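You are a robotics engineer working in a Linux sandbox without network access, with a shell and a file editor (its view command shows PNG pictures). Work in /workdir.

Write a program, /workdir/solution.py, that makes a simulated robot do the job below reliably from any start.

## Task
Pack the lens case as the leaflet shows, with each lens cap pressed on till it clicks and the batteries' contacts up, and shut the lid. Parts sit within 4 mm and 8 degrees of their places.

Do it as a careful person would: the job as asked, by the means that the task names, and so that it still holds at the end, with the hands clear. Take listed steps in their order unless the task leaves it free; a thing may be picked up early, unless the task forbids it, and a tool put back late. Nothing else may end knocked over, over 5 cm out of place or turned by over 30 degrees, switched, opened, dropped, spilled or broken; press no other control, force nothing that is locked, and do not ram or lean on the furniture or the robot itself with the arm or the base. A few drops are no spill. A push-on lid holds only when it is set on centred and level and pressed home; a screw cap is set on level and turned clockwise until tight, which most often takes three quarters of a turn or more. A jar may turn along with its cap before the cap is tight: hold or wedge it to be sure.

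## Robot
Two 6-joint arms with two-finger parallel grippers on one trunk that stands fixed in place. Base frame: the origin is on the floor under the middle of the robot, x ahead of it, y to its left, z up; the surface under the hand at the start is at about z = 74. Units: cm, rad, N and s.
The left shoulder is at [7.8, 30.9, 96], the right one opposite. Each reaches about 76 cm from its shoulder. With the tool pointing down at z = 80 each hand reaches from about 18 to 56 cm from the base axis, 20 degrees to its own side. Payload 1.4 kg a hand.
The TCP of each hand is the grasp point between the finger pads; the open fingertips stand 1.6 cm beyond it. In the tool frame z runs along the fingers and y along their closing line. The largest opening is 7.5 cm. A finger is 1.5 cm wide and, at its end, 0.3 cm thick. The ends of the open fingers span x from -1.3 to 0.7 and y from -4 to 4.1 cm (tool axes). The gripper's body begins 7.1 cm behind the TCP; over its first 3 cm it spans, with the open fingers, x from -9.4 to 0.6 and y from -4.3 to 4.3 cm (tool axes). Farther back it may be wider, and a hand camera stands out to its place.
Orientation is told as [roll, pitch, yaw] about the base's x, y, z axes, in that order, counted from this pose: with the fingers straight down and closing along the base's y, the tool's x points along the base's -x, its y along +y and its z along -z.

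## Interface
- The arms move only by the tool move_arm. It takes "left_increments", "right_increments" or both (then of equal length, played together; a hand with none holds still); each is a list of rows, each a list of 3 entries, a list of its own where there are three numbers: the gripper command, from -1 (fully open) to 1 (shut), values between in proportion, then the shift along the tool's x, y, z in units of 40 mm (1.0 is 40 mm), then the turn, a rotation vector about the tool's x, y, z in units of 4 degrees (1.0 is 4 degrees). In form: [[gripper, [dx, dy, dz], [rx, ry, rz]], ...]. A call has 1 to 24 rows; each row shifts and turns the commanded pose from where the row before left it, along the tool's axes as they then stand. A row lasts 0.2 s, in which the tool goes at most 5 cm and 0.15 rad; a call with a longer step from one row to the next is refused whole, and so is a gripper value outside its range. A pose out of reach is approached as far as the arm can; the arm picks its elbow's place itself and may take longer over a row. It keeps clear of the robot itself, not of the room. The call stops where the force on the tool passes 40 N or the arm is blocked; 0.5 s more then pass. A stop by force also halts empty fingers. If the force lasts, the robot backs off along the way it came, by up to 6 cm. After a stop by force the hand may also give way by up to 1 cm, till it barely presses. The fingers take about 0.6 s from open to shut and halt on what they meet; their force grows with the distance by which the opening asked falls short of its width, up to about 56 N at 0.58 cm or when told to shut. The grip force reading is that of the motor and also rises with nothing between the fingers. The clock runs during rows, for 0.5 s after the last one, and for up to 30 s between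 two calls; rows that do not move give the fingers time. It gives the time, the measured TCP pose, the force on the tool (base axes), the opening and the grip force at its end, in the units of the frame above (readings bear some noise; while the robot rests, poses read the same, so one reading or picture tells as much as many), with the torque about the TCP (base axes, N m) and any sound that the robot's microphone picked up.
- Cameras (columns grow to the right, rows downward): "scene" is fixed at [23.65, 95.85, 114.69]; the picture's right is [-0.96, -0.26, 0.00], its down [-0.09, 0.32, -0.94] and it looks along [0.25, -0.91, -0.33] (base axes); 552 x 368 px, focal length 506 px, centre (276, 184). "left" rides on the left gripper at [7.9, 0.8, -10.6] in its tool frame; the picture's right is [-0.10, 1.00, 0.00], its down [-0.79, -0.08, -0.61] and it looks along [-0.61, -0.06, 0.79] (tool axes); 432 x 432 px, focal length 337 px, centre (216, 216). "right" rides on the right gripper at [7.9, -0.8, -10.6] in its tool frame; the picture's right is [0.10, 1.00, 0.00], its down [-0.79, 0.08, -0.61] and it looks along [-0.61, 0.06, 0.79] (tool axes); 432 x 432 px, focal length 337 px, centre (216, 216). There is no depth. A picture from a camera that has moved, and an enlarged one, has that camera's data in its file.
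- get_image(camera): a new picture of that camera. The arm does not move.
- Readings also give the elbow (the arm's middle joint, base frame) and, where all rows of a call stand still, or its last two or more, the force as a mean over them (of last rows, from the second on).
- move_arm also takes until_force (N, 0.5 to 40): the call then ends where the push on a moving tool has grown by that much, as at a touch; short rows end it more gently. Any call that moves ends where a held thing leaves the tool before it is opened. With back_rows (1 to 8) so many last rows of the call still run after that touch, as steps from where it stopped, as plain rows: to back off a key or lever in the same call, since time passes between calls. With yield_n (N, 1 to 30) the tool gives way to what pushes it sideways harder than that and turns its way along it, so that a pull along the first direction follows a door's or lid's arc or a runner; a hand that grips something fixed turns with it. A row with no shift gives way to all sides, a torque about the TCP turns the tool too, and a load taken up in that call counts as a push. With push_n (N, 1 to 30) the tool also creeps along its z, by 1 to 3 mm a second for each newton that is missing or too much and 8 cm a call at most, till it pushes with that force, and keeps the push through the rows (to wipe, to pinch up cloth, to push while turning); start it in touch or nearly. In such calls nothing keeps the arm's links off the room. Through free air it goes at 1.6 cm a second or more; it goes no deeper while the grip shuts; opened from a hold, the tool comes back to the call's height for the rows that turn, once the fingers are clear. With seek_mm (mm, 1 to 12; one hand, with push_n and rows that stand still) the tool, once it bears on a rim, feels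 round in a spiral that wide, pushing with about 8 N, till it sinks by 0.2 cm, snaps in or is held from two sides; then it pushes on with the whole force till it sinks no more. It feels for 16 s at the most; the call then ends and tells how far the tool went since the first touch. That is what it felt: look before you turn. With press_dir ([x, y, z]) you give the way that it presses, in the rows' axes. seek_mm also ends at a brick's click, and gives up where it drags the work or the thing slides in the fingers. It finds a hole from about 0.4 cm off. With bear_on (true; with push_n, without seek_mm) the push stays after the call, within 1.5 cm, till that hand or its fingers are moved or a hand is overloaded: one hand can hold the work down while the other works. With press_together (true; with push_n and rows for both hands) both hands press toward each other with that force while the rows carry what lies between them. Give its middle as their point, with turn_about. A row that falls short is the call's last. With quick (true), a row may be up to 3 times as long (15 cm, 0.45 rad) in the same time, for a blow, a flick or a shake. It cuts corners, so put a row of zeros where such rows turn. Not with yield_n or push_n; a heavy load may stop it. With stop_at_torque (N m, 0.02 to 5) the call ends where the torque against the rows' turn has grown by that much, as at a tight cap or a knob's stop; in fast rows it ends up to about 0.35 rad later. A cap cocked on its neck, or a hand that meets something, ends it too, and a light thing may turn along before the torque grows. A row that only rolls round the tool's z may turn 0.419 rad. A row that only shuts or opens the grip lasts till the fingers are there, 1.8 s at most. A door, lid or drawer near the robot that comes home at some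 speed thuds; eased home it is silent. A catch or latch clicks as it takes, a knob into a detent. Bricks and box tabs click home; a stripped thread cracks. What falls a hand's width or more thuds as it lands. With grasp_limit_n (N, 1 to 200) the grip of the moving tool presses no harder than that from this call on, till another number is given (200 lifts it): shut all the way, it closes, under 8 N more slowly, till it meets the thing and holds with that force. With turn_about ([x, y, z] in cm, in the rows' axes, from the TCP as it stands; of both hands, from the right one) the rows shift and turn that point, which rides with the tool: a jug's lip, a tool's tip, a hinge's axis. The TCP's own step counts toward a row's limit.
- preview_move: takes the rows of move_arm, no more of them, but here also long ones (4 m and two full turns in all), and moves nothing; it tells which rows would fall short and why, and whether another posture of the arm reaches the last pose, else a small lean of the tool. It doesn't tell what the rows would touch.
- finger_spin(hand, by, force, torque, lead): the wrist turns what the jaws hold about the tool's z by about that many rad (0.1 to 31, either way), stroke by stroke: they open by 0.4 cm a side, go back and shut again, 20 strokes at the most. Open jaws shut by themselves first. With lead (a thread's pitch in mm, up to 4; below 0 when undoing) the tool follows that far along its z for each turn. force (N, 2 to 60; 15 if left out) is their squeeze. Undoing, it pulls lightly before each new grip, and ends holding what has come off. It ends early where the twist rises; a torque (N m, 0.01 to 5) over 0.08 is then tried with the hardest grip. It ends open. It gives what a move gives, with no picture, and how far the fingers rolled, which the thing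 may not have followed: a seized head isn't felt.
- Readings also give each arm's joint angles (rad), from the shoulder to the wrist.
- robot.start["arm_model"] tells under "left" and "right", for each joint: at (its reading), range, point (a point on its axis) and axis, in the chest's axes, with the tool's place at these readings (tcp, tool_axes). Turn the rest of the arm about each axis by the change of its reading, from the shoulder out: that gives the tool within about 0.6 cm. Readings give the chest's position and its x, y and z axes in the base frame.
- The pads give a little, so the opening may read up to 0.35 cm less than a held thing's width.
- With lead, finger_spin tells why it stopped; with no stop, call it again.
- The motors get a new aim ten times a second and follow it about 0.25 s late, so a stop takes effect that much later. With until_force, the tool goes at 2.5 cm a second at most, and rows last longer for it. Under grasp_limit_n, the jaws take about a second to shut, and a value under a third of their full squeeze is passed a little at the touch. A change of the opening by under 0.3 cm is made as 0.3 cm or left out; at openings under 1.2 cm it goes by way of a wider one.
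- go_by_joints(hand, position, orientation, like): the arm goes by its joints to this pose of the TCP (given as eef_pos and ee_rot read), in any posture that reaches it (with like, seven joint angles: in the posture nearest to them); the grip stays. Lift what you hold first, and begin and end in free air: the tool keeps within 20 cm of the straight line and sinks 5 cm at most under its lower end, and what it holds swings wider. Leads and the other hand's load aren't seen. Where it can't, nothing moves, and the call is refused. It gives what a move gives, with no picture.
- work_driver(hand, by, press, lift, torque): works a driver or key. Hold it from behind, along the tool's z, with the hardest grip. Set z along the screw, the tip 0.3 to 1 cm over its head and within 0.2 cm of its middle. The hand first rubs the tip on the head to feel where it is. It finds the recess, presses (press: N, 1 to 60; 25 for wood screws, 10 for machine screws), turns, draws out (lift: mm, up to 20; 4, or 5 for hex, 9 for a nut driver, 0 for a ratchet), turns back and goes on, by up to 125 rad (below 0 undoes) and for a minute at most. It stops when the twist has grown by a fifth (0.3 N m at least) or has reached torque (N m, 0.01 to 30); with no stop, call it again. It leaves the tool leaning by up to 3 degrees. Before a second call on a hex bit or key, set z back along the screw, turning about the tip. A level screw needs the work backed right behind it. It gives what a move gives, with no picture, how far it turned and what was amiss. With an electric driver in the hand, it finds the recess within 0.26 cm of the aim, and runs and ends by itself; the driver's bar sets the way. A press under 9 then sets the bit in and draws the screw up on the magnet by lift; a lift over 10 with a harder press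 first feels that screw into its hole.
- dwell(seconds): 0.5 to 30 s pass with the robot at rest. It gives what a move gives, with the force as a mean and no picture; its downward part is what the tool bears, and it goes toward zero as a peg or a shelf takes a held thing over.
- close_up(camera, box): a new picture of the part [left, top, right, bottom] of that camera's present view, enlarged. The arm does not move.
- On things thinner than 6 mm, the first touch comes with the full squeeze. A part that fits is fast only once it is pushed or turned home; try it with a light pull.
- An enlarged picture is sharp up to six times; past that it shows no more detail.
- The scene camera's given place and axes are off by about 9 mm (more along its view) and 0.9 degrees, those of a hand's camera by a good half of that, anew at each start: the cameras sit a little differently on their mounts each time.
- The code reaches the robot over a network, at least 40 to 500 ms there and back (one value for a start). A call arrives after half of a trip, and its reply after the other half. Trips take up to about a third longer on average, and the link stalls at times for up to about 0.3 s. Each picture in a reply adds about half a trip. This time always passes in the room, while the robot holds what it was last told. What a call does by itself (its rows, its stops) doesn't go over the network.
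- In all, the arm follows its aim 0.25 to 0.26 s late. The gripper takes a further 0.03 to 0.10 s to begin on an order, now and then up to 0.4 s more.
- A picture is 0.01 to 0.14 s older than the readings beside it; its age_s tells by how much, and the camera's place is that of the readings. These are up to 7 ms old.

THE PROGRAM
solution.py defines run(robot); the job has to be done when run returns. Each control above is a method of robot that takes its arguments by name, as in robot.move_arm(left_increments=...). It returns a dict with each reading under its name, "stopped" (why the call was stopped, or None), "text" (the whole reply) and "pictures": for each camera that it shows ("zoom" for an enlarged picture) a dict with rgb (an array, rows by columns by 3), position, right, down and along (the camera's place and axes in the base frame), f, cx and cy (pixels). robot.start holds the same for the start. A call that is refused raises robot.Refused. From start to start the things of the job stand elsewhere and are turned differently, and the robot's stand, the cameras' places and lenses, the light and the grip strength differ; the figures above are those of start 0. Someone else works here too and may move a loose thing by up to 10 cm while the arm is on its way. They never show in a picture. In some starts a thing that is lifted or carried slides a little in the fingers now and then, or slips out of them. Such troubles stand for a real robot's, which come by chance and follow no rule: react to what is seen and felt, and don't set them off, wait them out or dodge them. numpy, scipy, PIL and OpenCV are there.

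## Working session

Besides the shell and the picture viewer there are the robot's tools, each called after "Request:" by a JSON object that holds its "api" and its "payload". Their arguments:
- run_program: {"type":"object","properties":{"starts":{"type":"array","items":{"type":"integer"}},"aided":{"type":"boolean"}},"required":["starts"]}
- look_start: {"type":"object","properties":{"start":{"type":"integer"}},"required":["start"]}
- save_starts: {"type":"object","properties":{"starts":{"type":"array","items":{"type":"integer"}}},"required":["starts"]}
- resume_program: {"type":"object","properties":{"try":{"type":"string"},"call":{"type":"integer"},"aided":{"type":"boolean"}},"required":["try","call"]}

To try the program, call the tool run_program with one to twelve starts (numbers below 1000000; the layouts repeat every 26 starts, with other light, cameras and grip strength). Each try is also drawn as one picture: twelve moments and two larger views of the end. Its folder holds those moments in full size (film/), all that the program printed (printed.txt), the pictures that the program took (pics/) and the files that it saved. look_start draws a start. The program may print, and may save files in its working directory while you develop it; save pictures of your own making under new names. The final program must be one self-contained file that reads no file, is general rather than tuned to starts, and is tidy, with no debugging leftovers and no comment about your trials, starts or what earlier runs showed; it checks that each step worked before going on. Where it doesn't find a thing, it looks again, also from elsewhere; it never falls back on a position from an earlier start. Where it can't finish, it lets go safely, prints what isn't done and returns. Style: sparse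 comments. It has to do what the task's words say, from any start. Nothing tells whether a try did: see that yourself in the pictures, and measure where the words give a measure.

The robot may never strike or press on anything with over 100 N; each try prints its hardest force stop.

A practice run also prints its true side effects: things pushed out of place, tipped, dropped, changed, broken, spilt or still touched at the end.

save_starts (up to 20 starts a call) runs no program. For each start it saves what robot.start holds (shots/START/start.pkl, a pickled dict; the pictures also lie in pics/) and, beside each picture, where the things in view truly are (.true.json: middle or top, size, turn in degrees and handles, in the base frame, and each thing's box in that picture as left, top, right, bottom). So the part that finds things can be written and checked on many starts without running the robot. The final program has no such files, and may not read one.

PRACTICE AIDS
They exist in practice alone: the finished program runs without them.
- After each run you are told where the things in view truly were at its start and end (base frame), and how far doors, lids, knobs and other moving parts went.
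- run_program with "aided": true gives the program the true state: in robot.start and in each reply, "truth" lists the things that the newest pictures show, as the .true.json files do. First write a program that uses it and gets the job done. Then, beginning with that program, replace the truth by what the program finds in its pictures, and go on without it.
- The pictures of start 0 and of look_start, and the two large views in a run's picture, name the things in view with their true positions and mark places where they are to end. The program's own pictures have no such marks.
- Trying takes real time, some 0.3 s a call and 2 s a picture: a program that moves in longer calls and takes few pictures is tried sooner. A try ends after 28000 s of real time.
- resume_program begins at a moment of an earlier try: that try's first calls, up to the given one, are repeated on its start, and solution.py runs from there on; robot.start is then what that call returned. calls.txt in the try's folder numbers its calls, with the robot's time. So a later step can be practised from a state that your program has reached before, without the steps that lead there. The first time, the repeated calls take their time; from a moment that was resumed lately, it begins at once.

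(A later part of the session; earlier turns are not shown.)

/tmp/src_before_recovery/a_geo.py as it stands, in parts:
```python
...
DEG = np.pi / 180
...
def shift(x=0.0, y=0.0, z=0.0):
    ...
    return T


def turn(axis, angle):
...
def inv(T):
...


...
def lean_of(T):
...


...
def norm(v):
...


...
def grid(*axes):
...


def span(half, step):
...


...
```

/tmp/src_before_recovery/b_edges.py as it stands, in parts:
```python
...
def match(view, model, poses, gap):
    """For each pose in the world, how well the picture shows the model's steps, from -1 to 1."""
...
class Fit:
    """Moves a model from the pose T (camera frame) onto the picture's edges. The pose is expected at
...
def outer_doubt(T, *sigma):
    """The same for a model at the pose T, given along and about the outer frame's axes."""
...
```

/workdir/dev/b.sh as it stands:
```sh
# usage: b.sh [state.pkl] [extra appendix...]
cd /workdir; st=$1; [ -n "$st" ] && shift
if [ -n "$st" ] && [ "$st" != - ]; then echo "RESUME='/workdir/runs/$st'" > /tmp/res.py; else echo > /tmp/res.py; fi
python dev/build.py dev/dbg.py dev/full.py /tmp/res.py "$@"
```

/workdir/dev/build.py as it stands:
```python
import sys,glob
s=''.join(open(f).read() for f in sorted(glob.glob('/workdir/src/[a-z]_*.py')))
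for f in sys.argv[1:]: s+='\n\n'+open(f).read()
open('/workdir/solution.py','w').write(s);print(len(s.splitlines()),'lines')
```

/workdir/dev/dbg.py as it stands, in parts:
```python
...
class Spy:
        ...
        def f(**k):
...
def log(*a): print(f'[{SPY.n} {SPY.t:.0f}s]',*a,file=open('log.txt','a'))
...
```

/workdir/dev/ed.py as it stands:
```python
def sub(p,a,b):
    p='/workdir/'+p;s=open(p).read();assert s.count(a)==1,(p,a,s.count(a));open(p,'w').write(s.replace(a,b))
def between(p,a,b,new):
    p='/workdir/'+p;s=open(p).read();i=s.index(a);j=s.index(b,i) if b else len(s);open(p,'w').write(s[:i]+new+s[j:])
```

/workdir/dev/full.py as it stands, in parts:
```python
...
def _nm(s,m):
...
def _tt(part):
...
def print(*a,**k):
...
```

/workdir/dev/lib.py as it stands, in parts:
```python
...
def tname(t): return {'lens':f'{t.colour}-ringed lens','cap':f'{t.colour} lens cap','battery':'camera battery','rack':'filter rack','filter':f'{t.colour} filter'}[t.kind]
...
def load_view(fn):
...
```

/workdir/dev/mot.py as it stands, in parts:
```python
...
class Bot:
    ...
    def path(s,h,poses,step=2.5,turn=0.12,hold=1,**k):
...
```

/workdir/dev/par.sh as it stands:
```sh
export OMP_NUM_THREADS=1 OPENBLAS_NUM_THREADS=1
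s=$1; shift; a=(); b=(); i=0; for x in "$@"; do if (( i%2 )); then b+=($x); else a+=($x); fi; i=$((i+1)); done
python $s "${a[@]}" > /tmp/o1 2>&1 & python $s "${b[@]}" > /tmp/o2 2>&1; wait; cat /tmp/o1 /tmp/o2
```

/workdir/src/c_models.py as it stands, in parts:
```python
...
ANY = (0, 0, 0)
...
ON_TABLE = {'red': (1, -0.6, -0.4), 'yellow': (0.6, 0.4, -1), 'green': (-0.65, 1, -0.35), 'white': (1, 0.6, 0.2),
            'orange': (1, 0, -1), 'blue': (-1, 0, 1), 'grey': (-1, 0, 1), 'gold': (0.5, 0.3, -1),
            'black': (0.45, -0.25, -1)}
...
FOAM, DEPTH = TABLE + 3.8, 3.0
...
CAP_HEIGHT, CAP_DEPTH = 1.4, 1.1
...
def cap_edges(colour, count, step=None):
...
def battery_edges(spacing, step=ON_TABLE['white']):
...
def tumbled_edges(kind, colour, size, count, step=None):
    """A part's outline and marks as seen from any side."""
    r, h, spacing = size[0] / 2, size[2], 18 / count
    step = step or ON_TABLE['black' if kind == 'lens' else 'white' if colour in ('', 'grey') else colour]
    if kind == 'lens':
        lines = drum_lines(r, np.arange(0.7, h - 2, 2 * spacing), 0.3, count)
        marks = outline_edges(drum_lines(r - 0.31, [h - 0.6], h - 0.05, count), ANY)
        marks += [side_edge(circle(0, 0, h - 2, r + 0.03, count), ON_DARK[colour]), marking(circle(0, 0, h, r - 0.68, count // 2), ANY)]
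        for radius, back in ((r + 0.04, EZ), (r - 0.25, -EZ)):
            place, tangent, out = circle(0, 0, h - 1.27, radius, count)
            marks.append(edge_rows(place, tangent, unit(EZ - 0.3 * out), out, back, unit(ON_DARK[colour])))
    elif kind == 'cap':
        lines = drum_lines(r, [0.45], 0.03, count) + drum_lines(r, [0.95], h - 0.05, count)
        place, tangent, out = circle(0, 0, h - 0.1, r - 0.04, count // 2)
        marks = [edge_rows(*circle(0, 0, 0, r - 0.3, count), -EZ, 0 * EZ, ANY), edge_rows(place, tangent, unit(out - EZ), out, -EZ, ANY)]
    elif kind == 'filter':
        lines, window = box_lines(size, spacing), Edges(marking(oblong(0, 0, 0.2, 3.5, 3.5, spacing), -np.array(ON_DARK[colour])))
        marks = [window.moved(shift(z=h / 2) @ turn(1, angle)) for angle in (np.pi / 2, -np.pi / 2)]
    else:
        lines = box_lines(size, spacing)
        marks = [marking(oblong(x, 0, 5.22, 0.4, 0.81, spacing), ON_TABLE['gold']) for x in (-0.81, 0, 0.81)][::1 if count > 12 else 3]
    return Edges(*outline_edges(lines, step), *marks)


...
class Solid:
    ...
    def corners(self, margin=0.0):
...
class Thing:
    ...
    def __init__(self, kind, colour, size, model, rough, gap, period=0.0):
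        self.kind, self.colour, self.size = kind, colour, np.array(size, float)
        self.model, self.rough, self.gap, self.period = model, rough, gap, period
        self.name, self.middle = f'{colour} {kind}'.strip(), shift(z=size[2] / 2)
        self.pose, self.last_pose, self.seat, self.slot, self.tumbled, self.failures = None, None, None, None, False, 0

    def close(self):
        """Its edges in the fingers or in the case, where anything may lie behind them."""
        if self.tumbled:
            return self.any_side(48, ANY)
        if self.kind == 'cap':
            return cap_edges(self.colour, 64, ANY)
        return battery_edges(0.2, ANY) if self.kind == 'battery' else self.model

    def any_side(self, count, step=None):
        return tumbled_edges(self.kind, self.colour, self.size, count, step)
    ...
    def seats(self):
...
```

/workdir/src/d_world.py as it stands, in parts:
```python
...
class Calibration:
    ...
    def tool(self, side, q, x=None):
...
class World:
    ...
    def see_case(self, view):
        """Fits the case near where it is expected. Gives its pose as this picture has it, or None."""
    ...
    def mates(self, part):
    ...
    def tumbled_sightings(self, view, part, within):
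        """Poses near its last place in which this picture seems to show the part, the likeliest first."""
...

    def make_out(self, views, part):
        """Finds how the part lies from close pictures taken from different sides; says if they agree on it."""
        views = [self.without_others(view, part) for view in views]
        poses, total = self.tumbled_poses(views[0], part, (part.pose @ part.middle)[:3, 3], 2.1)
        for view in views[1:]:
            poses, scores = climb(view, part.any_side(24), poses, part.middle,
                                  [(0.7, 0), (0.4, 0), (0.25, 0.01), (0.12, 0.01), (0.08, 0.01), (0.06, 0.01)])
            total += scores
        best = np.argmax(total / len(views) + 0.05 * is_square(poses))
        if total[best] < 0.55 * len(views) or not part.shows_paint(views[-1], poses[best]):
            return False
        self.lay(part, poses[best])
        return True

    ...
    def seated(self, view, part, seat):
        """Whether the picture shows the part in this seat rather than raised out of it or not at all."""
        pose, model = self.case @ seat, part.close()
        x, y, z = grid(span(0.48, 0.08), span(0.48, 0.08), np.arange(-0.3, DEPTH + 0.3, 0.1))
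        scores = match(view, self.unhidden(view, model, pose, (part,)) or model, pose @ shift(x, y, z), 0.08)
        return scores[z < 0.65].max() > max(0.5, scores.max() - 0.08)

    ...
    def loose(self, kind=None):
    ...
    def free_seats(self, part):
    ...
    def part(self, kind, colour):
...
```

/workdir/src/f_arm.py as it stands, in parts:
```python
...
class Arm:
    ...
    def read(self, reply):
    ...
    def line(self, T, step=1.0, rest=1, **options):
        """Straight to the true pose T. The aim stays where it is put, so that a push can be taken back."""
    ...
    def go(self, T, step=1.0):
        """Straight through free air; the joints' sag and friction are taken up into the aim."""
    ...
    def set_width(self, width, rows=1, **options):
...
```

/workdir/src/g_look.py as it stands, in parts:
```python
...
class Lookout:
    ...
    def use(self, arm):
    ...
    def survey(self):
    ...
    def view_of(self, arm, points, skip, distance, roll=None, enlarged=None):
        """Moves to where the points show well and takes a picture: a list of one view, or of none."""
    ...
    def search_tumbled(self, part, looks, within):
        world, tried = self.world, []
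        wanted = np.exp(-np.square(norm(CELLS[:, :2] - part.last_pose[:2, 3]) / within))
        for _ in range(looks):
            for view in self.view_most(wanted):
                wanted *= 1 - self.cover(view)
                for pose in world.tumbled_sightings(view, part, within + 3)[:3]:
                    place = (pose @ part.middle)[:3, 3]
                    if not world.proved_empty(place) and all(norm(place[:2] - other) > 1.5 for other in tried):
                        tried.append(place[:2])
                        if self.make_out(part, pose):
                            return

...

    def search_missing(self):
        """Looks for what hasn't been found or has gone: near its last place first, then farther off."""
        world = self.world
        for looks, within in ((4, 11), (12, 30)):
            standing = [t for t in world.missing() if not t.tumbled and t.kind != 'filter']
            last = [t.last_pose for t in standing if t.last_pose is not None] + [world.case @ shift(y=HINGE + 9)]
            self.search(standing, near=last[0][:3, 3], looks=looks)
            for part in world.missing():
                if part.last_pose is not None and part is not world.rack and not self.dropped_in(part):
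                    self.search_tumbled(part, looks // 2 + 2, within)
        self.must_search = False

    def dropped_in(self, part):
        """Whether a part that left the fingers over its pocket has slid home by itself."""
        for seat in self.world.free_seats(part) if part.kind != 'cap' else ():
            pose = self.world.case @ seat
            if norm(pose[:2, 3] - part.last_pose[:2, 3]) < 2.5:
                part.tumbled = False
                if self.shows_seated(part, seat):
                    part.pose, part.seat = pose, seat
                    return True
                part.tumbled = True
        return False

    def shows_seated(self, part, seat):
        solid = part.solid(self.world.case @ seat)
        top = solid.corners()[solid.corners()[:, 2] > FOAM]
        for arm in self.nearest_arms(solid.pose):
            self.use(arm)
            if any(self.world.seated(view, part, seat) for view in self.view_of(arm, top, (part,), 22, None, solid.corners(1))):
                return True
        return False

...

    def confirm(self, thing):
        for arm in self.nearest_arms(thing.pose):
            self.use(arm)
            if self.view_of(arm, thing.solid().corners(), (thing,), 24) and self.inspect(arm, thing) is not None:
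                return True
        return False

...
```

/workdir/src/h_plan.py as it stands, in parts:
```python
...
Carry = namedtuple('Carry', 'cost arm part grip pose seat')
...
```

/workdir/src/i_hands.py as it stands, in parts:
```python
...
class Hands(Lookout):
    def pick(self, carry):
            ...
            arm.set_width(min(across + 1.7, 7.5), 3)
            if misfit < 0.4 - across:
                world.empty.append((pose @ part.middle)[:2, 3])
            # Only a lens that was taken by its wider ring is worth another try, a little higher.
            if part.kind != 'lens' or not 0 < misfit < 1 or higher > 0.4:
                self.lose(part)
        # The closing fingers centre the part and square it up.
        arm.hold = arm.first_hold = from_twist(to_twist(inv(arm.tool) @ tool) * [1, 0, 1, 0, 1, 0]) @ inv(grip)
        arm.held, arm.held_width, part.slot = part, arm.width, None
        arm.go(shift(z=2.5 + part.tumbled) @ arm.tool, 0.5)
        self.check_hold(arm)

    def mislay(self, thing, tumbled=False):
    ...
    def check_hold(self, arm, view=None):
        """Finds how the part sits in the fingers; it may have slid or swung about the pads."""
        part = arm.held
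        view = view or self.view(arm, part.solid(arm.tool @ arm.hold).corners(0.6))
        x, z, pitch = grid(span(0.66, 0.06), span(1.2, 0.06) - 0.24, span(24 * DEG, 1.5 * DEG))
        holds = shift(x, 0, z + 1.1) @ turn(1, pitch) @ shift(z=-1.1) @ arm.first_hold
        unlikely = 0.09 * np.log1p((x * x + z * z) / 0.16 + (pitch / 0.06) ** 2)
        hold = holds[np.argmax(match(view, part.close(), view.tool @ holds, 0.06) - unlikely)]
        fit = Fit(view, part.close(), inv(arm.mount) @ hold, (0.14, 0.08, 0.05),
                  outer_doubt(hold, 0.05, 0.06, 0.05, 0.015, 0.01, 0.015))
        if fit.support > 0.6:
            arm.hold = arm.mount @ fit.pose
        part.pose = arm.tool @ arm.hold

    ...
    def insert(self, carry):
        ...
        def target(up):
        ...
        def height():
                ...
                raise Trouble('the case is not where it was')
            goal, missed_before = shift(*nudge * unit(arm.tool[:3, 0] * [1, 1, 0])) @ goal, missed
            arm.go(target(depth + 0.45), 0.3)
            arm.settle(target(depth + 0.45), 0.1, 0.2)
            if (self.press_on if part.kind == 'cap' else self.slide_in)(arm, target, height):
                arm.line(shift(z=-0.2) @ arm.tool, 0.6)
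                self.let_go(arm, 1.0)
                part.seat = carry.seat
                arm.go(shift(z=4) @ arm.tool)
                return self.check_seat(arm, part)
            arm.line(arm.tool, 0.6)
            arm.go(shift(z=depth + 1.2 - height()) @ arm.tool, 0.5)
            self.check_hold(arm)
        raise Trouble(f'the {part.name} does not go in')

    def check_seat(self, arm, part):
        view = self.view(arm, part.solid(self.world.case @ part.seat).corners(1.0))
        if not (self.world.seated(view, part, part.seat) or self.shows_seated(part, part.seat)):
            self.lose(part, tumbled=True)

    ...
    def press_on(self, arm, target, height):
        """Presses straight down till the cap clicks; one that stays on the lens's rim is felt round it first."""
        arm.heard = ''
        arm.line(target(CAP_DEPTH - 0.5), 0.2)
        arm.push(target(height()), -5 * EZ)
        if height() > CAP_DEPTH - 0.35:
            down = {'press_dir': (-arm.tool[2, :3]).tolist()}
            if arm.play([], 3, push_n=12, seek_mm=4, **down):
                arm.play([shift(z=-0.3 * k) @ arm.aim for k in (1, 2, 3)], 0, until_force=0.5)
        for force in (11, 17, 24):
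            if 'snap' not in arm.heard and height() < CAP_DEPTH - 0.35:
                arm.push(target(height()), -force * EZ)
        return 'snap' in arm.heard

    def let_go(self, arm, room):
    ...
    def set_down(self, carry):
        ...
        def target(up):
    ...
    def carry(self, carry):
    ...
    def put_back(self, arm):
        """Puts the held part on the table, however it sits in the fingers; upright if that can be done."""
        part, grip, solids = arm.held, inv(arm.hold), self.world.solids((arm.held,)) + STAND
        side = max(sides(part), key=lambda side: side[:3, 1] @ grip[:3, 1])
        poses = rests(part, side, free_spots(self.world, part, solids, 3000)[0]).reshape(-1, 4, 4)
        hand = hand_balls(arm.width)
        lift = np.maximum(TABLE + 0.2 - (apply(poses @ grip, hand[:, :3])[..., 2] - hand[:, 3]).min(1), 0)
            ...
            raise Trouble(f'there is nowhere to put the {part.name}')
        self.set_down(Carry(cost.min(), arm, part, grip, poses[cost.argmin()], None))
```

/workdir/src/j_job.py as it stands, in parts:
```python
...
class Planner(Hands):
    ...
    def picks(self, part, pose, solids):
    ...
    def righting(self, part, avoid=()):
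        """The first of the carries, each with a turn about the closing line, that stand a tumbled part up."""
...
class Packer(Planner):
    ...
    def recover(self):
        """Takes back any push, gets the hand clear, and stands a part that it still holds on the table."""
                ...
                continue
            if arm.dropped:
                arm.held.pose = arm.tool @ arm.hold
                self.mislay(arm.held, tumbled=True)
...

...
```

```bash
cd /workdir/dev; cat > t.py <<'EOF'
from lib import *
fs=sorted(glob.glob('/workdir/runs/03[4-7]_start*/views/*hold*'))[int(sys.argv[1])::2];res=[]
x,z,pitch=grid(span(0.9,0.15),span(1.2,0.15),span(np.pi,5*DEG));t0=time.time();M={}
for fa in fs:
    d,w,v=load_view(fa);p=d['thing'];m=M.setdefault(p.name,p.any_side(24,ANY))
    holds=shift(x,0,z+1.1)@turn(1,pitch)@shift(z=-1.1)@d['first']
    s=match(v,m,v.tool@holds,0.12);near=np.abs(pitch)<26*DEG;gain=s[~near].max()-s[near].max();k=s.argmax()
    tt=[t['tilt'] for t in d['known'].get(tname(p),[])]
    if gain>-0.02 or max(tt+[0])>25: print(fa.split('/')[3],v.n,p.name,'near %.2f gain %.2f'%(s[near].max(),gain),'pitch',round(pitch[k]/DEG),'true tilt',tt)
print(len(fs),(time.time()-t0)/len(fs))
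EOF
bash par.sh t.py 0 1 | sort -k1,1 -k2,2n | awk '$4!="filter" || $8>0.03'
```

```text
034_start13 143 white cap near 0.56 gain 0.05 pitch 175 true tilt [1]
034_start13 145 white cap near 0.58 gain 0.12 pitch 35 true tilt [2]
034_start13 177 yellow lens near 0.82 gain -0.00 pitch 0 true tilt [1]
034_start13 280 yellow cap near 0.69 gain 0.08 pitch -180 true tilt [0]
034_start13 284 yellow cap near 0.71 gain -0.00 pitch -25 true tilt [0]
034_start13 287 yellow cap near 0.68 gain 0.06 pitch 175 true tilt [0]
034_start13 305 white cap near 0.66 gain 0.04 pitch 170 true tilt [1]
034_start13 309 white cap near 0.69 gain 0.07 pitch 160 true tilt [1]
034_start13 312 white cap near 0.70 gain 0.04 pitch 160 true tilt [1]
034_start13 331 green cap near 0.58 gain 0.01 pitch -35 true tilt [0]
034_start13 334 green cap near 0.71 gain 0.07 pitch 170 true tilt [0]
034_start13 337 green cap near 0.71 gain 0.05 pitch 170 true tilt [0]
034_start13 359 red cap near 0.72 gain 0.08 pitch 175 true tilt [1]
034_start13 366 red cap near 0.75 gain 0.04 pitch 170 true tilt [7]
034_start13 395 red cap near 0.77 gain 0.03 pitch 175 true tilt [2]
034_start13 438 red cap near 0.73 gain 0.04 pitch -180 true tilt [8]
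034_start13 466 red cap near 0.73 gain 0.05 pitch 170 true tilt [10]
034_start13 521 red cap near 0.68 gain 0.09 pitch 150 true tilt [13]
034_start13 550 red cap near 0.69 gain 0.08 pitch 140 true tilt [17]
034_start13 600 red cap near 0.69 gain 0.10 pitch 150 true tilt [50]
034_start13 628 red cap near 0.68 gain 0.08 pitch 140 true tilt [44]
034_start13 672 red cap near 0.68 gain 0.12 pitch 150 true tilt [62]
034_start13 700 red cap near 0.67 gain 0.10 pitch 150 true tilt [54]
034_start13 744 red cap near 0.73 gain 0.08 pitch 150 true tilt [68]
034_start13 748 red cap near 0.73 gain 0.09 pitch 145 true tilt [68]
034_start13 751 red cap near 0.75 gain 0.06 pitch 150 true tilt [16]
034_start13 766 red cap near 0.66 gain 0.12 pitch 175 true tilt [1]
034_start13 770 red cap near 0.71 gain 0.01 pitch 150 true tilt [2]
034_start13 773 red cap near 0.67 gain 0.07 pitch 170 true tilt [0]
034_start13 1049 battery near 0.78 gain -0.18 pitch -10 true tilt [90, 1]
034_start13 1052 battery near 0.85 gain -0.23 pitch 0 true tilt [90, 1]
034_start13 1056 battery near 0.85 gain -0.18 pitch 5 true tilt [90, 0]
034_start16 187 green cap near 0.70 gain 0.07 pitch 170 true tilt [0]
034_start16 190 green cap near 0.69 gain 0.07 pitch 170 true tilt [1]
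034_start16 194 green cap near 0.64 gain 0.12 pitch 175 true tilt [1]
034_start16 212 white cap near 0.63 gain 0.02 pitch 175 true tilt [0]
034_start16 216 white cap near 0.69 gain 0.03 pitch 165 true tilt [0]
034_start16 219 white cap near 0.69 gain 0.01 pitch 160 true tilt [0]
034_start16 237 yellow cap near 0.66 gain 0.07 pitch 175 true tilt [1]
034_start16 241 yellow cap near 0.70 gain -0.00 pitch -15 true tilt [1]
034_start16 244 yellow cap near 0.66 gain 0.08 pitch -165 true tilt [1]
034_start16 267 red cap near 0.42 gain 0.02 pitch 110 true tilt [2]
034_start16 275 red cap near 0.67 gain 0.14 pitch 175 true tilt [1]
034_start17 245 red cap near 0.70 gain 0.10 pitch 175 true tilt [1]
034_start17 248 red cap near 0.69 gain 0.07 pitch 175 true tilt [0]
034_start17 252 red cap near 0.70 gain 0.06 pitch 175 true tilt [0]
034_start17 271 yellow cap near 0.70 gain 0.08 pitch 175 true tilt [0]
034_start17 274 yellow cap near 0.69 gain 0.07 pitch 175 true tilt [0]
034_start17 278 yellow cap near 0.76 gain 0.01 pitch 130 true tilt [0]
034_start17 307 white cap near 0.68 gain 0.06 pitch 55 true tilt [1]
034_start17 310 white cap near 0.57 gain 0.10 pitch 55 true tilt [1]
034_start17 313 white cap near 0.66 gain 0.03 pitch 40 true tilt [1]
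034_start17 332 green cap near 0.76 gain 0.00 pitch 175 true tilt [0]
034_start17 334 green cap near 0.77 gain -0.01 pitch -25 true tilt [1]
034_start17 350 green cap near 0.68 gain 0.08 pitch 175 true tilt [1]
034_start17 353 green cap near 0.63 gain 0.12 pitch 175 true tilt [1]
034_start17 358 green cap near 0.64 gain 0.10 pitch 175 true tilt [0]
034_start18 102 battery near 0.68 gain -0.02 pitch -5 true tilt [0, 1]
034_start18 249 green cap near 0.77 gain 0.03 pitch 150 true tilt [0]
034_start18 252 green cap near 0.77 gain 0.01 pitch 150 true tilt [0]
034_start18 269 red cap near 0.68 gain 0.06 pitch 175 true tilt [0]
034_start18 273 red cap near 0.74 gain 0.05 pitch 175 true tilt [1]
034_start18 278 red cap near 0.73 gain 0.08 pitch 155 true tilt [1]
034_start18 298 white cap near 0.63 gain 0.10 pitch 50 true tilt [1]
034_start18 302 white cap near 0.60 gain 0.14 pitch 40 true tilt [0]
034_start18 305 white cap near 0.61 gain 0.13 pitch 65 true tilt [0]
034_start18 333 yellow cap near 0.67 gain 0.12 pitch 40 true tilt [0]
034_start18 337 yellow cap near 0.65 gain 0.02 pitch 35 true tilt [2]
034_start18 341 yellow cap near 0.65 gain 0.08 pitch 35 true tilt [1]
034_start18 351 yellow cap near 0.74 gain 0.06 pitch 45 true tilt [0]
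034_start18 354 yellow cap near 0.67 gain 0.03 pitch 40 true tilt [0]
034_start18 492 battery near 0.68 gain 0.05 pitch -45 true tilt [0, 1]
034_start19 95 white cap near 0.59 gain 0.09 pitch 175 true tilt [0]
034_start19 97 white cap near 0.59 gain 0.13 pitch 65 true tilt [1]
034_start19 242 green cap near 0.70 gain 0.03 pitch 170 true tilt [1]
034_start19 246 green cap near 0.70 gain 0.06 pitch 165 true tilt [1]
034_start19 249 green cap near 0.67 gain 0.02 pitch 170 true tilt [1]
034_start19 272 white cap near 0.68 gain -0.00 pitch -15 true tilt [1]
034_start19 276 white cap near 0.70 gain 0.02 pitch -160 true tilt [1]
034_start19 279 white cap near 0.71 gain 0.04 pitch 90 true tilt [2]
034_start19 303 yellow cap near 0.66 gain 0.08 pitch 170 true tilt [1]
034_start19 307 yellow cap near 0.70 gain 0.02 pitch -180 true tilt [1]
034_start19 311 yellow cap near 0.73 gain 0.02 pitch 155 true tilt [1]
034_start19 332 red cap near 0.70 gain 0.10 pitch 175 true tilt [1]
034_start19 336 red cap near 0.66 gain 0.06 pitch 60 true tilt [1]
034_start19 339 red cap near 0.68 gain 0.08 pitch 70 true tilt [0]
034_start21 124 white cap near 0.59 gain 0.06 pitch -180 true tilt [1]
034_start21 126 white cap near 0.61 gain 0.05 pitch 35 true tilt [1]
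034_start21 266 white cap near 0.58 gain 0.14 pitch -35 true tilt [1]
034_start21 269 white cap near 0.61 gain 0.06 pitch -35 true tilt [1]
034_start21 272 white cap near 0.60 gain 0.11 pitch 170 true tilt [0]
034_start21 289 green cap near 0.73 gain 0.03 pitch 170 true tilt [0]
034_start21 292 green cap near 0.75 gain 0.03 pitch 175 true tilt [1]
034_start21 297 green cap near 0.70 gain 0.08 pitch 175 true tilt [1]
034_start21 317 yellow cap near 0.62 gain 0.05 pitch 175 true tilt [0]
034_start21 320 yellow cap near 0.69 gain 0.00 pitch 175 true tilt [0]
034_start21 323 yellow cap near 0.71 gain 0.00 pitch -45 true tilt [0]
034_start21 345 red cap near 0.71 gain 0.09 pitch 175 true tilt [0]
034_start21 348 red cap near 0.65 gain 0.08 pitch -180 true tilt [0]
034_start21 352 red cap near 0.68 gain 0.06 pitch -180 true tilt [0]
034_start22 131 white cap near 0.57 gain 0.09 pitch 175 true tilt [1]
034_start22 133 white cap near 0.56 gain -0.01 pitch 20 true tilt [1]
034_start22 282 green cap near 0.61 gain 0.07 pitch -180 true tilt [0]
034_start22 285 green cap near 0.70 gain -0.02 pitch -25 true tilt [1]
034_start22 288 green cap near 0.69 gain -0.00 pitch -25 true tilt [1]
034_start22 309 yellow cap near 0.63 gain 0.07 pitch 170 true tilt [1]
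034_start22 314 yellow cap near 0.68 gain 0.06 pitch 175 true tilt [1]
034_start22 317 yellow cap near 0.67 gain 0.07 pitch 175 true tilt [0]
034_start22 342 red cap near 0.64 gain -0.00 pitch 0 true tilt [1]
034_start22 346 red cap near 0.66 gain 0.07 pitch 65 true tilt [1]
034_start22 349 red cap near 0.67 gain 0.06 pitch 65 true tilt [1]
034_start22 369 white cap near 0.65 gain 0.02 pitch 140 true tilt [0]
034_start22 376 white cap near 0.68 gain 0.04 pitch 155 true tilt [0]
034_start9 105 yellow cap near 0.77 gain 0.03 pitch 170 true tilt [0]
034_start9 107 yellow cap near 0.78 gain 0.03 pitch 175 true tilt [0]
034_start9 243 green cap near 0.62 gain 0.03 pitch 175 true tilt [1]
034_start9 247 green cap near 0.65 gain 0.07 pitch 170 true tilt [1]
034_start9 251 green cap near 0.66 gain 0.07 pitch -50 true tilt [1]
034_start9 285 white cap near 0.76 gain 0.01 pitch 170 true tilt [0]
034_start9 305 yellow cap near 0.70 gain 0.12 pitch 175 true tilt [0]
034_start9 309 yellow cap near 0.67 gain 0.11 pitch 175 true tilt [0]
034_start9 312 yellow cap near 0.66 gain 0.12 pitch 175 true tilt [0]
034_start9 332 red cap near 0.62 gain 0.07 pitch 175 true tilt [1]
034_start9 337 red cap near 0.68 gain 0.07 pitch 175 true tilt [1]
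034_start9 340 red cap near 0.70 gain 0.07 pitch 175 true tilt [1]
036_start17 140 red cap near 0.70 gain 0.12 pitch 175 true tilt [1]
036_start17 164 yellow cap near 0.77 gain 0.03 pitch 175 true tilt [1]
036_start17 184 green cap near 0.78 gain -0.01 pitch -25 true tilt [1]
036_start17 206 white cap near 0.76 gain 0.01 pitch 150 true tilt [1]
036_start17 296 battery near 0.86 gain -0.23 pitch 0 true tilt [1, 90]
037_start1 341 green cap near 0.75 gain 0.01 pitch 150 true tilt [0]
037_start1 345 green cap near 0.76 gain 0.02 pitch 170 true tilt [3]
037_start1 360 green cap near 0.71 gain 0.05 pitch 160 true tilt [37]
037_start1 382 green cap near 0.67 gain -0.00 pitch -15 true tilt [89]
037_start1 388 green cap near 0.64 gain 0.10 pitch 100 true tilt [90]
037_start1 408 green cap near 0.57 gain 0.16 pitch 100 true tilt [88]
037_start1 420 green cap near 0.55 gain 0.20 pitch 100 true tilt [88]
037_start1 440 green cap near 0.60 gain 0.13 pitch 100 true tilt [84]
037_start1 455 green cap near 0.57 gain 0.15 pitch 100 true tilt [88]
037_start1 475 green cap near 0.57 gain 0.16 pitch 100 true tilt [86]
037_start1 482 green cap near 0.59 gain 0.17 pitch 95 true tilt [89]
037_start1 502 green cap near 0.52 gain 0.21 pitch 100 true tilt [83]
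037_start1 506 green cap near 0.51 gain 0.24 pitch 100 true tilt [87]
037_start1 509 green cap near 0.55 gain 0.19 pitch 100 true tilt [82]
037_start1 546 white cap near 0.75 gain 0.01 pitch 130 true tilt [7]
037_start1 551 white cap near 0.72 gain 0.04 pitch 165 true tilt [1]
037_start1 574 yellow cap near 0.74 gain 0.02 pitch 165 true tilt [1]
037_start1 579 yellow cap near 0.75 gain 0.05 pitch 165 true tilt [1]
037_start1 583 yellow cap near 0.72 gain 0.04 pitch 155 true tilt [2]
037_start1 610 red cap near 0.69 gain 0.12 pitch 175 true tilt [0]
037_start1 650 red cap near 0.70 gain 0.13 pitch 175 true tilt [0]
037_start1 653 red cap near 0.69 gain 0.09 pitch 110 true tilt [7]
037_start1 659 red cap near 0.70 gain 0.11 pitch 175 true tilt [1]
037_start1 680 red cap near 0.62 gain 0.16 pitch 135 true tilt [29]
037_start1 684 red cap near 0.64 gain 0.16 pitch 140 true tilt [29]
037_start1 687 red cap near 0.70 gain 0.16 pitch 140 true tilt [22]
037_start1 706 green cap near 0.80 gain 0.01 pitch 170 true tilt [180]
037_start1 710 green cap near 0.79 gain 0.05 pitch 160 true tilt [178]
037_start1 713 green cap near 0.77 gain 0.03 pitch 160 true tilt [179]
037_start1 723 green cap near 0.71 gain 0.06 pitch 170 true tilt [178]
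037_start1 729 green cap near 0.78 gain 0.05 pitch 160 true tilt [179]
037_start1 739 green cap near 0.79 gain 0.00 pitch 160 true tilt [177]
037_start1 745 green cap near 0.78 gain 0.05 pitch 160 true tilt [178]
037_start1 758 green cap near 0.79 gain 0.02 pitch 165 true tilt [173]
037_start1 773 green cap near 0.79 gain 0.02 pitch 165 true tilt [165]
037_start1 794 green cap near 0.78 gain 0.04 pitch 165 true tilt [172]
037_start1 798 green cap near 0.78 gain 0.04 pitch 160 true tilt [173]
037_start1 808 green cap near 0.77 gain 0.01 pitch 170 true tilt [178]
037_start1 812 green cap near 0.77 gain 0.06 pitch 170 true tilt [173]
037_start1 815 green cap near 0.77 gain 0.02 pitch 165 true tilt [175]
037_start1 840 red cap near 0.66 gain 0.06 pitch 175 true tilt [1]
037_start1 846 red cap near 0.56 gain 0.06 pitch 95 true tilt [1]
037_start1 851 red cap near 0.66 gain 0.14 pitch 175 true tilt [0]
037_start1 900 red cap near 0.78 gain 0.01 pitch -180 true tilt [1]
037_start1 902 red cap near 0.77 gain -0.01 pitch -20 true tilt [1]
037_start1 909 red cap near 0.70 gain 0.02 pitch 175 true tilt [0]
037_start1 911 red cap near 0.73 gain 0.04 pitch -180 true tilt [0]
208 0.4489680494253452
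209 0.4539031457672849
```

```bash
cd /workdir; cat > /tmp/e5.py <<'EOF'
import sys; sys.path.insert(0,'/workdir/dev')
from ed import *
sub('src/c_models.py',"step = step or ON_TABLE['black' if kind == 'lens' else 'white' if colour in ('', 'grey') else colour]","step = step or (ANY if kind == 'lens' else ON_TABLE['white' if colour in ('', 'grey') else colour])")
sub('src/d_world.py',"if total[best] < 0.55 * len(views)","if total[best] < 0.52 * len(views)")
sub('src/g_look.py',"and all(norm(place[:2] - other) > 1.5 for other in tried):","and sum(norm(place[:2] - other) < 2 for other in tried) < 2:")
sub('src/g_look.py',"""                for pose in world.tumbled_sightings(view, part, within + 3)[:3]:
                    place = (pose @ part.middle)[:3, 3]
""","""                for pose in world.tumbled_sightings(view, part, within + 3)[:3]:
                    place = (pose @ part.middle)[:3, 3]
""")
between('src/g_look.py','    def make_out(self','    def search_missing','''    def two_views(self, part, points, enlarged):
        """Close pictures of the points from two sides, as far as the arms can get them."""
        count = 0
        for arm, roll in itertools.product(self.nearest_arms(points.mean(0)), (-1.0, 1.0)):
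            if count < 2:
                self.use(arm)
                for view in self.view_of(arm, points, self.world.mates(part), 22, roll, enlarged):
                    count += 1
                    yield view

    def make_out(self, part, guess):
        part.pose = guess
        around = (guess @ part.middle)[:3, 3] + np.vstack([np.eye(3), -np.eye(3)]) * (norm(part.size) / 2 + 1.2)
        views = list(self.two_views(part, part.solid().corners(), around))
        if not (views and self.world.make_out(views, part)):
            part.pose = None
        return part.pose is not None

''')
between('src/g_look.py','    def dropped_in','    def confirm','''    def dropped_in(self, part):
        """Whether a part that left the fingers over its pocket has slid home by itself."""
        for seat in self.world.free_seats(part) if part.kind != 'cap' else ():
            pose = self.world.case @ seat
            if norm(pose[:2, 3] - part.last_pose[:2, 3]) < 2.5 and sum(self.seat_verdicts(part, seat)) == 2:
                part.pose, part.seat, part.tumbled = pose, seat, False
        return part.seat is not None

    def seat_verdicts(self, part, seat):
        solid = part.solid(self.world.case @ seat)
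        for view in self.two_views(part, solid.corners()[solid.corners()[:, 2] > FOAM], solid.corners(1)):
            self.world.see_case(self.view(view.arm))
            yield self.world.seated(view, part, seat)

    def nearest_arms(self, point):
        """The arms to look with, one after the other."""
        arms = sorted(self.arms, key=lambda arm: -arm.side * point[1])
        return arms[0], arms[0] if abs(point[1]) > 20 else arms[1]

''')
sub('src/g_look.py','self.nearest_arms(thing.pose):','self.nearest_arms(thing.pose[:3, 3]):')
sub('src/d_world.py',"pose, model = self.case @ seat, part.close()","pose, model = self.case @ seat, part.close")
sub('src/c_models.py','''
    def close(self):
        """Its edges in the fingers or in the case, where anything may lie behind them."""
        if self.tumbled:
            return self.any_side(48, ANY)
        if self.kind == 'cap':
            return cap_edges(self.colour, 64, ANY)
        return battery_edges(0.2, ANY) if self.kind == 'battery' else self.model
''','')
sub('src/c_models.py','''        self.pose, self.last_pose,''','''        self.close = cap_edges(colour, 64, ANY) if kind == 'cap' else battery_edges(0.2, ANY) if kind == 'battery' else model
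        self.pose, self.last_pose,''')
sub('src/i_hands.py','''        part = arm.held
        view = view or''','''        part = arm.held
        model = part.any_side(48, ANY) if part.tumbled else part.close
        view = view or''')
sub('src/i_hands.py','match(view, part.close(), view.tool','match(view, model, view.tool')
sub('src/i_hands.py','''        fit = Fit(view, part.close(), inv(arm.mount) @ hold, (0.14, 0.08, 0.05),
                  outer_doubt(hold, 0.05, 0.06, 0.05, 0.015, 0.01, 0.015))''','''        fit = Fit(view, model, inv(arm.mount) @ hold, (0.14, 0.08, 0.05), outer_doubt(hold, 0.05, 0.06, 0.05, 0.015, 0.01, 0.015))''')
sub('src/i_hands.py','self.shows_seated(part, part.seat))','any(self.seat_verdicts(part, part.seat)))')
sub('src/i_hands.py','''                arm.go(shift(z=4) @ arm.tool)
                return self.check_seat(arm, part)
            arm.line(arm.tool, 0.6)
            arm.go(shift(z=depth + 1.2 - height()) @ arm.tool, 0.5)
            self.check_hold(arm)
''','''                arm.go(shift(z=4) @ arm.tool)
                return part.kind == 'cap' or self.check_seat(arm, part)
            reached = height()
            arm.line(arm.tool, 0.6)
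            arm.go(shift(z=depth + 1.2 - height()) @ arm.tool, 0.5)
            if not -0.5 < reached < depth + 0.9:
                break
            self.check_hold(arm)
''')
sub('src/i_hands.py','''        arm.heard = ''
        arm.line(target(CAP''','''        arm.line(target(CAP''')
sub('src/i_hands.py',"and height() < CAP_DEPTH - 0.35:","and -0.5 < height() < CAP_DEPTH - 0.35:")
sub('src/i_hands.py',"arm.held, arm.held_width, part.slot = part, arm.width, None","arm.held, arm.held_width, arm.heard, part.slot = part, arm.width, '', None")
sub('src/i_hands.py',"""        self.set_down(Carry(cost.min(), arm, part, grip, poses[cost.argmin()], None))
""","""        self.set_down(Carry(cost.min(), arm, part, grip, poses[cost.argmin()], None))
        if part.kind == 'cap':
            self.mislay(part, tumbled=True)
""")
sub('src/j_job.py','''            if arm.dropped:
                arm.held.pose''','''            if arm.held is not None and arm.held.kind == 'cap' and 'snap' in arm.heard:
                arm.held.seat = arm.held.seats()[0]
                self.let_go(arm, 1.0)
            if arm.dropped:
                arm.held.pose''')
s=open('/workdir/dev/full.py').read().replace('part.close()','part.close');open('/workdir/dev/full.py','w').write(s)
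EOF
python /tmp/e5.py; grep -n "def let_go" -A5 src/i_hands.py; grep -h "IN False" runs/03[2-6]*/log.txt | cut -c1-100 | head -20
```

```text
163:    def let_go(self, arm, room):
164-        arm.set_width(min(arm.width + room, 7.5), 2)
165-        arm.held.pose, arm.held = arm.tool @ arm.hold, None
166-        arm.take_up()
167-
168-    def set_down(self, carry):
[556 863s]   IN False h 0.90 [-1.3  0.  -0.3] TRUE [ 0.05 -0.12  0.7 ] yaw 0 tilt [5]
[881 1284s]   IN False h 1.83 [-4.3 -0.4  9.8] TRUE [1.19 0.   2.  ] yaw -2 tilt [0, 26]
[898 1314s]   IN False h 1.62 [-1.8  0.3  9.1] TRUE [ 0.69 -0.02  1.8 ] yaw -1 tilt [0, 26]
[913 1341s]   IN False h 1.85 [-4.1  0.1 10. ] TRUE [ 1.1  -0.02  2.  ] yaw -2 tilt [0, 26]
[929 1371s]   IN False h 1.61 [-2.7 -0.6  9.7] TRUE [ 0.59 -0.05  1.8 ] yaw -2 tilt [0, 25]
[947 1401s]   IN False h 1.65 [-5.6 -0.9 11.8] TRUE [0.78 0.   1.9 ] yaw -2 tilt [0, 26]
[435 801s]   IN False h 2.64 [0.6 0.2 0.3] TRUE [37.27 -7.39  2.2 ] yaw 0 tilt [8]
[514 902s]   IN False h -4.24 [-8.5 -3.4 23.3] TRUE [ 36.1  -15.61  -4.7 ] yaw 0 tilt [12]
[596 1025s]   IN False h -3.20 [-2.8 -2.3 11.4] TRUE [ 34.39 -14.72  -4.7 ] yaw 0 tilt [27]
[668 1125s]   IN False h 3.75 [-0.7  0.5  1.5] TRUE [ 34.4  -17.44   1.1 ] yaw 0 tilt [42]
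[741 1224s]   IN False h 5.54 [ 0.4 -0.3  0.2] TRUE [ 34.17 -17.72   2.4 ] yaw 0 tilt [51]
[348 629s]   IN False h 1.50 [ 1.8 -0.3  0.2] TRUE [-0.68  0.4   1.3 ] yaw 0 tilt [2]
```

```bash
cd /workdir; cat > /tmp/e6.py <<'EOF'
import sys; sys.path.insert(0,'/workdir/dev')
from ed import *
sub('src/i_hands.py','''        arm.set_width(min(arm.width + room, 7.5), 2)
        arm.held.pose, arm.held = arm.tool @ arm.hold, None
''','''        arm.held.pose, arm.held = arm.tool @ arm.hold, None
        arm.set_width(min(arm.held_width + room, 7.5), 2)
''')
EOF
python /tmp/e6.py; cat > dev/tumble.py <<'EOF'
# tumble parts on purpose, then find and right them
TODO=[('lens',1),('cap',2),('filter',1),('battery',1),('battery',2)]
def _pack(s):
    global rests
    s.survey();w=s.world;orig=rests;used=[]
    def attempt(f):
        try: f()
        except Trouble as t:
            print(t);s.recover();s.search_missing()
    for kind,k in TODO:
        cand=[p for p in w.loose(kind) if p.pose is not None and p not in used]
        p=min(cand,key=lambda p:min(t.min() for t in s.picks(p,p.pose,s.around(p)).values()));used.append(p)
        log('=== TUMBLE',p.name,k)
        rests=lambda *a:np.roll(orig(*a),-k,axis=-3)
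        for _ in range(4):
            if p.pose is None or abs(lean_of(p.pose)-k*np.pi/2)<0.2: break
            was=p.tumbled;p.tumbled=True;c=s.righting(p);p.tumbled=was or p.slot is None
            if not np.isfinite(c.cost): log('INF');break
            s.move=c;_nm(s,c);attempt(lambda:s.carry(c))
        rests=orig
        if p.pose is not None: s.mislay(p,True)
        log('=== FIND',_tt(p));s.search_missing()
        for _ in range(5):
            if p.pose is None or not p.tumbled: break
            c=s.righting(p)
            if not np.isfinite(c.cost): log('INF');break
            s.move=c;_nm(s,c);attempt(lambda:s.carry(c))
        log('=== RESULT',p.tumbled,_tt(p))
Packer.pack=_pack
EOF
bash dev/b.sh - dev/tumble.py
```

```text
2599 lines
```

Request:
{"api": "run_program", "payload": {"starts": [2], "aided": true}}

```text
start 2: the program ran to its end; ended at 443 s after 209 calls; force stops 0; side effects: lens cap is still touched; picture: runs/038_start2/film.png
truly, at the start (base frame, cm): lens case middle [48.7, -11.7, 75.9], turned 176.0 degrees; red-ringed lens middle [33.0, 31.8, 76.4], turned 22.0 degrees; yellow-ringed lens middle [29.7, 12.4, 76.6], turned -156.0 degrees; green-ringed lens middle [55.4, 29.8, 76.7], turned 2.0 degrees; white-ringed lens middle [34.4, 22.9, 76.9], turned 96.0 degrees; orange filter middle [48.3, 8.8, 77.1], turned -117.0 degrees; blue filter middle [52.1, 16.3, 77.1], turned -117.0 degrees; grey filter middle [50.2, 12.5, 77.1], turned -117.0 degrees; camera battery middle [24.5, -41.6, 76.6], turned 176.0 degrees; camera battery middle [59.6, -36.2, 76.6], turned -167.0 degrees; red lens cap middle [39.3, -45.2, 74.7], turned 126.0 degrees; yellow lens cap middle [34.3, -31.8, 74.7], turned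 -74.0 degrees; green lens cap middle [27.4, -15.0, 74.7], turned -113.0 degrees; white lens cap middle [48.7, -39.2, 74.7], turned 67.0 degrees; lens case lid middle [47.5, -27.6, 85.5], turned to 108.0 degrees (shut 0.0, open 108.0); filter rack middle [50.2, 12.5, 75.0], turned -117.0 degrees
truly, at the end (base frame, cm): lens case middle [48.7, -11.7, 75.9], turned 176.0 degrees; red-ringed lens middle [33.0, 31.8, 76.4], turned 22.0 degrees; yellow-ringed lens middle [41.7, 16.0, 76.6], turned 170.0 degrees; green-ringed lens middle [55.4, 29.8, 76.7], turned 2.0 degrees; white-ringed lens middle [34.4, 22.9, 76.9], turned 96.0 degrees; camera battery middle [24.5, -41.6, 76.6], turned 176.0 degrees; camera battery middle [59.6, -36.2, 76.6], turned -167.0 degrees; red lens cap middle [9.7, -10.7, 166.0], turned 151.0 degrees; yellow lens cap middle [34.3, -31.8, 74.7], turned -74.0 degrees; green lens cap middle [27.4, -15.0, 74.7], turned -113.0 degrees; white lens cap middle [48.7, -39.2, 74.7], turned 67.0 degrees
truly, parts that move: lens case lid turns from 0 (shut) to 108 (open) degrees: 108 at the start, 108 to 108 on the way, 108 at the end
the right arm was stopped on its way
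Not finished: the right arm was stopped on its way
```

```bash
cd /workdir; sed 's/np.float64//g' runs/038_start2/log.txt | cut -c1-200 | sed -n '/TUMBLE/,$p'; tail -22 runs/038_start2/trace.txt | cut -c1-220
```

```text
[67 95s] === TUMBLE yellow lens 1
[67 95s] MOVE yellow lens right tilt 55 35 lean 0 90 cost 4.7 from [29.45 12.46] err 0.18 aside [ 26.86 -25.71]
[70 127s]   refitT (0.79, 45, ([29.4, 12.4, 76.6], 0)) was ([29.5, 12.5, 76.6], 0) TRUE [([29.6, 12.4, 76.6], 0)]
[79 138s]   hold s0.97 n87 w5.03 shift [-0.01  0.    0.11] turn [-0.01 -1.17 -0.04]
[82 150s]   hold s0.91 n82 w5.03 shift [-0.03  0.01  0.13] turn [-0.17 -1.19  0.12]
[88 161s]   refitT (0.89, 80, ([26.9, -23.2, 76.7], 90)) was ([26.8, -23.2, 76.6], 90) TRUE [([26.9, -22.9, 76.6], 90)]
[88 161s] === FIND [([26.9, -22.9, 76.6], 90)]
[88 161s]   search True [('yellow lens', 'none')] leaflet True
[92 176s]   sightings yellow lens [] TRUE [([26.9, -22.9, 76.6], 90)]
[94 182s]   sightings yellow lens [([27.0, -13.2, 76.4], 22)] TRUE [([26.9, -22.9, 76.6], 90)]
[99 197s]   totals [(-0.03)]
[99 197s]   make_out False ([27.0, -13.2, 76.4], 22) tumbled True TRUE [([26.9, -22.9, 76.6], 90)]
[101 201s]   sightings yellow lens [([26.9, -23.3, 76.5], 92)] TRUE [([26.9, -22.9, 76.6], 90)]
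[105 212s]   totals [(0.43)]
[105 212s]   make_out True ([26.8, -23.1, 76.6], 90) tumbled True TRUE [([26.9, -22.9, 76.6], 90)]
[105 212s]   search True [('yellow lens', 2.86)] leaflet True
[105 212s] MOVE yellow lens right tilt 35 55 lean 90 0 cost 4.7 from [ 27.1  -25.72] err 2.86 aside [41.12 15.52]
[108 222s]   refitT (0.87, 92, ([27.0, -23.3, 76.7], 90)) was ([26.8, -23.1, 76.6], 90) TRUE [([26.9, -22.9, 76.6], 90)]
[117 234s]   hold s0.90 n64 w5.03 shift [-0.04  0.01  0.09] turn [-0.06  0.15  0.09]
[120 245s]   hold s0.96 n68 w5.03 shift [-0.04  0.01  0.09] turn [ 0.14 -0.04 -0.07]
[126 256s]   refit yellow lens m0.71 s0.88 moved [-0.13  0.27  0.14]
[126 256s] === RESULT False [([41.7, 15.9, 76.6], 0)]
[126 256s] === TUMBLE red cap 2
[126 256s] MOVE red cap right tilt 35 55 lean 0 90 cost 18.5 from [ 39.19 -45.29] err 0.4 aside [40.84  3.86]
[131 273s]   refitT (1.0, 48, ([39.1, -45.3, 75.1], 0)) was ([39.2, -45.3, 74.7], 0) TRUE [([38.8, -45.3, 74.7], 0)]
[136 281s]   hold s1.00 n36 w5.37 shift [ 0.07 -0.01  0.18] turn [ 0.26 -1.78  0.19]
[139 292s]   hold s1.00 n36 w5.37 shift [ 0.04 -0.01  0.22] turn [ 0.01 -1.65  0.01]
[145 302s]   refitT (0.8, 37, ([40.3, 3.9, 76.8], 90)) was ([40.3, 3.8, 76.8], 90) TRUE [([40.3, 3.8, 76.8], 90)]
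[145 302s] MOVE red cap left tilt 0 0 lean 90 90 cost 9.7 from [41.02  4.03] err 0.79 aside [29.57 14.36]
[150 316s]   refitT (1.0, 62, ([40.1, 3.8, 76.9], 90)) was ([40.3, 3.9, 76.7], 90) TRUE [([40.3, 3.8, 76.8], 90)]
[157 326s]   hold s1.00 n41 w5.37 shift [0.01 0.01 0.17] turn [0.   0.36 0.13]
[159 333s]   hold s1.00 n41 w5.37 shift [0.05 0.01 0.12] turn [-0.01  0.19  0.02]
[165 343s]   refitT (0.95, 59, ([29.7, 15.2, 76.9], 90)) was ([29.6, 15.1, 76.8], 90) TRUE [([29.9, 15.1, 76.8], 90)]
[165 343s] MOVE red cap right tilt 55 35 lean 90 180 cost 4.7 from [29.64 14.47] err 0.71 aside [ 32.66 -43.9 ]
[170 358s]   refitT (0.72, 53, ([29.6, 15.3, 76.9], 90)) was ([29.7, 15.2, 76.8], 90) TRUE [([29.9, 15.1, 76.8], 90)]
[176 367s]   hold s1.00 n72 w5.37 shift [ 0.2  -0.01 -0.01] turn [-0.01  1.39 -0.  ]
[180 381s]   hold s0.99 n71 w5.37 shift [ 0.2   0.   -0.02] turn [-0.    0.07 -0.  ]
[186 392s]   refitT (0.91, 91, ([32.6, -43.7, 75.0], 180)) was ([32.6, -43.7, 74.7], 180) TRUE [([32.4, -43.5, 74.7], 180)]
[186 392s] === FIND [([32.4, -43.5, 74.7], 180)]
[186 392s]   search True [('red cap', 'none')] leaflet True
[188 395s]   sightings red cap [([32.6, -43.7, 74.6], 0), ([32.8, -43.7, 75.9], 158)] TRUE [([32.4, -43.5, 74.7], 180)]
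[193 409s]   totals [(0.5)]
[193 409s]   make_out True ([32.6, -43.6, 74.7], 180) tumbled True TRUE [([32.4, -43.5, 74.7], 180)]
[193 409s]   search True [] leaflet True
[193 409s] MOVE red cap right tilt 35 55 lean 180 90 cost 18.2 from [ 32.58 -43.61] err 0.2 aside [29.66  8.39]
[196 416s]   refitT (0.93, 89, ([32.6, -43.7, 75.0], 180)) was ([32.6, -43.6, 74.7], 180) TRUE [([32.4, -43.5, 74.7], 180)]
[201 424s]   hold s0.99 n72 w5.37 shift [0.09 0.01 0.09] turn [ 0.24 -0.1   0.17]
[204 432s] !! the right arm was stopped on its way
[204 432s] RECOVER
[206 433s]   hold s0.99 n72 w5.37 shift [ 0.04 -0.    0.17] turn [0.06 1.5  0.04]
[209 443s] !! Not finished: the right arm was stopped on its way
[209 443s] END cpu 99
182 386.7 right 7 at [ 32.52 -44.43  75.9 ] off [-0.03  0.21  0.88] F [-0.7  0.2  4.5] w 5.37 {}
183 387.9 right 3 at [ 32.54 -44.44  75.96] off [ 0.02 -0.01  0.2 ] F [0.  0.3 1.7] w 5.37 {}
184 389.0 right 2 at [ 32.54 -44.36  75.89] off [0.02 0.07 0.13] F [-0.3  0.7  0.9] w 7.18 {}
185 392.1 right 12 at [ 32.33 -46.49  82.05] off [ 0.06  0.08 -0.55] F [ 0.2  0.2 -0.4] w 7.18 {}
187 395.0 right 8 at [ 31.11 -45.13  99.24] off [ 0.02 -0.02  0.14] F [ 0.6 -0.7  0.3] w 7.18 {}
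189 403.4 right 24 at [ 35.37 -49.1   94.79] off [-0.54 -0.05 -0.03] F [-2.1  1.   0.3] w 7.18 {}
190 404.6 right 3 at [ 36.4  -49.26  95.02] off [-0.45 -0.12 -0.07] F [-0.9  0.2  1.1] w 7.18 {}
192 409.0 right 18 at [ 30.41 -42.06  87.65] off [ 0.06 -0.21 -0.23] F [ 1.9 -0.4 -0.3] w 7.18 {}
194 413.2 right 1 at [ 30.4  -42.06  87.65] off [-0.01 -0.    0.  ] F [ 0.8 -0.2  0.1] w 7.18 {'grasp_limit_n': 50}
    t: 413.2 | left_eef_pos: [19.55, 42.67, 105.9] | left_ee_rot: [0.003, -0.215, 0.74] | left_ft_force: [-0.7, 0.6, -1.4] | left_mean force: [0.2, -0.3, -0.03] | left_ft_torque: [-0.01, 0.0, -0.04] | left_gripper_width:
195 416.3 right 12 at [ 32.24 -46.29  82.85] off [ 0.26 -0.01  0.25] F [ 0.7 -0.4  0.5] w 7.18 {}
197 418.5 right 7 at [ 32.36 -44.73  77.62] off [-0.09 -0.11  0.34] F [-0.6  1.3  0.9] w 7.18 {}
198 419.9 right 4 at [ 32.57 -44.39  76.2 ] off [ 0.07 -0.11 -0.04] F [ 0.2 -0.4  0.4] w 7.18 {}
199 422.1 right 6 at [ 32.6  -44.35  76.19] off [ 0.03  0.04 -0.01] F [-0.8  0.4  1.1] w 5.37 {}
200 424.2 right 8 at [ 32.58 -44.17  79.11] off [-0.03  0.17 -0.58] F [-0.4  1.1 -0.4] w 5.37 {}
202 429.9 right 24 at [ 13.7  -26.52 116.51] off [-8.02 -7.42 -1.86] F [-0.1  0.  -1.3] w 5.37 {}
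203 431.0 right 24 at [ 13.8  -26.88 116.5 ] off [-35.7   25.27   8.12] F [ 0.8 -0.8 -1.1] w 5.37 {}
204 432.2 right 24 at [ 13.74 -26.95 116.3 ] off [24.65 40.22  3.1 ] F [ 0.7 -0.2 -1.1] w 5.37 {}
205 433.2 right 2 at [ 13.75 -26.97 116.31] off [-0.01  0.01 -0.  ] F [ 0.  -0.6  1.2] w 5.37 {}
207 435.8 right 24 at [ 13.8  -27.15 116.29] off [28.36 29.14 -7.29] F [0.  0.  0.8] w 5.37 {}
208 441.4 right 24 at [  8.62  -9.76 166.8 ] off [-8.27 21.4  66.99] F [-2.5  0.3 -6.1] w 5.37 {}
209 442.7 right 24 at [  8.81 -10.8  164.38] off [-23.18  -3.7    7.6 ] F [4.6 0.3 2.7] w 5.37 {}
```

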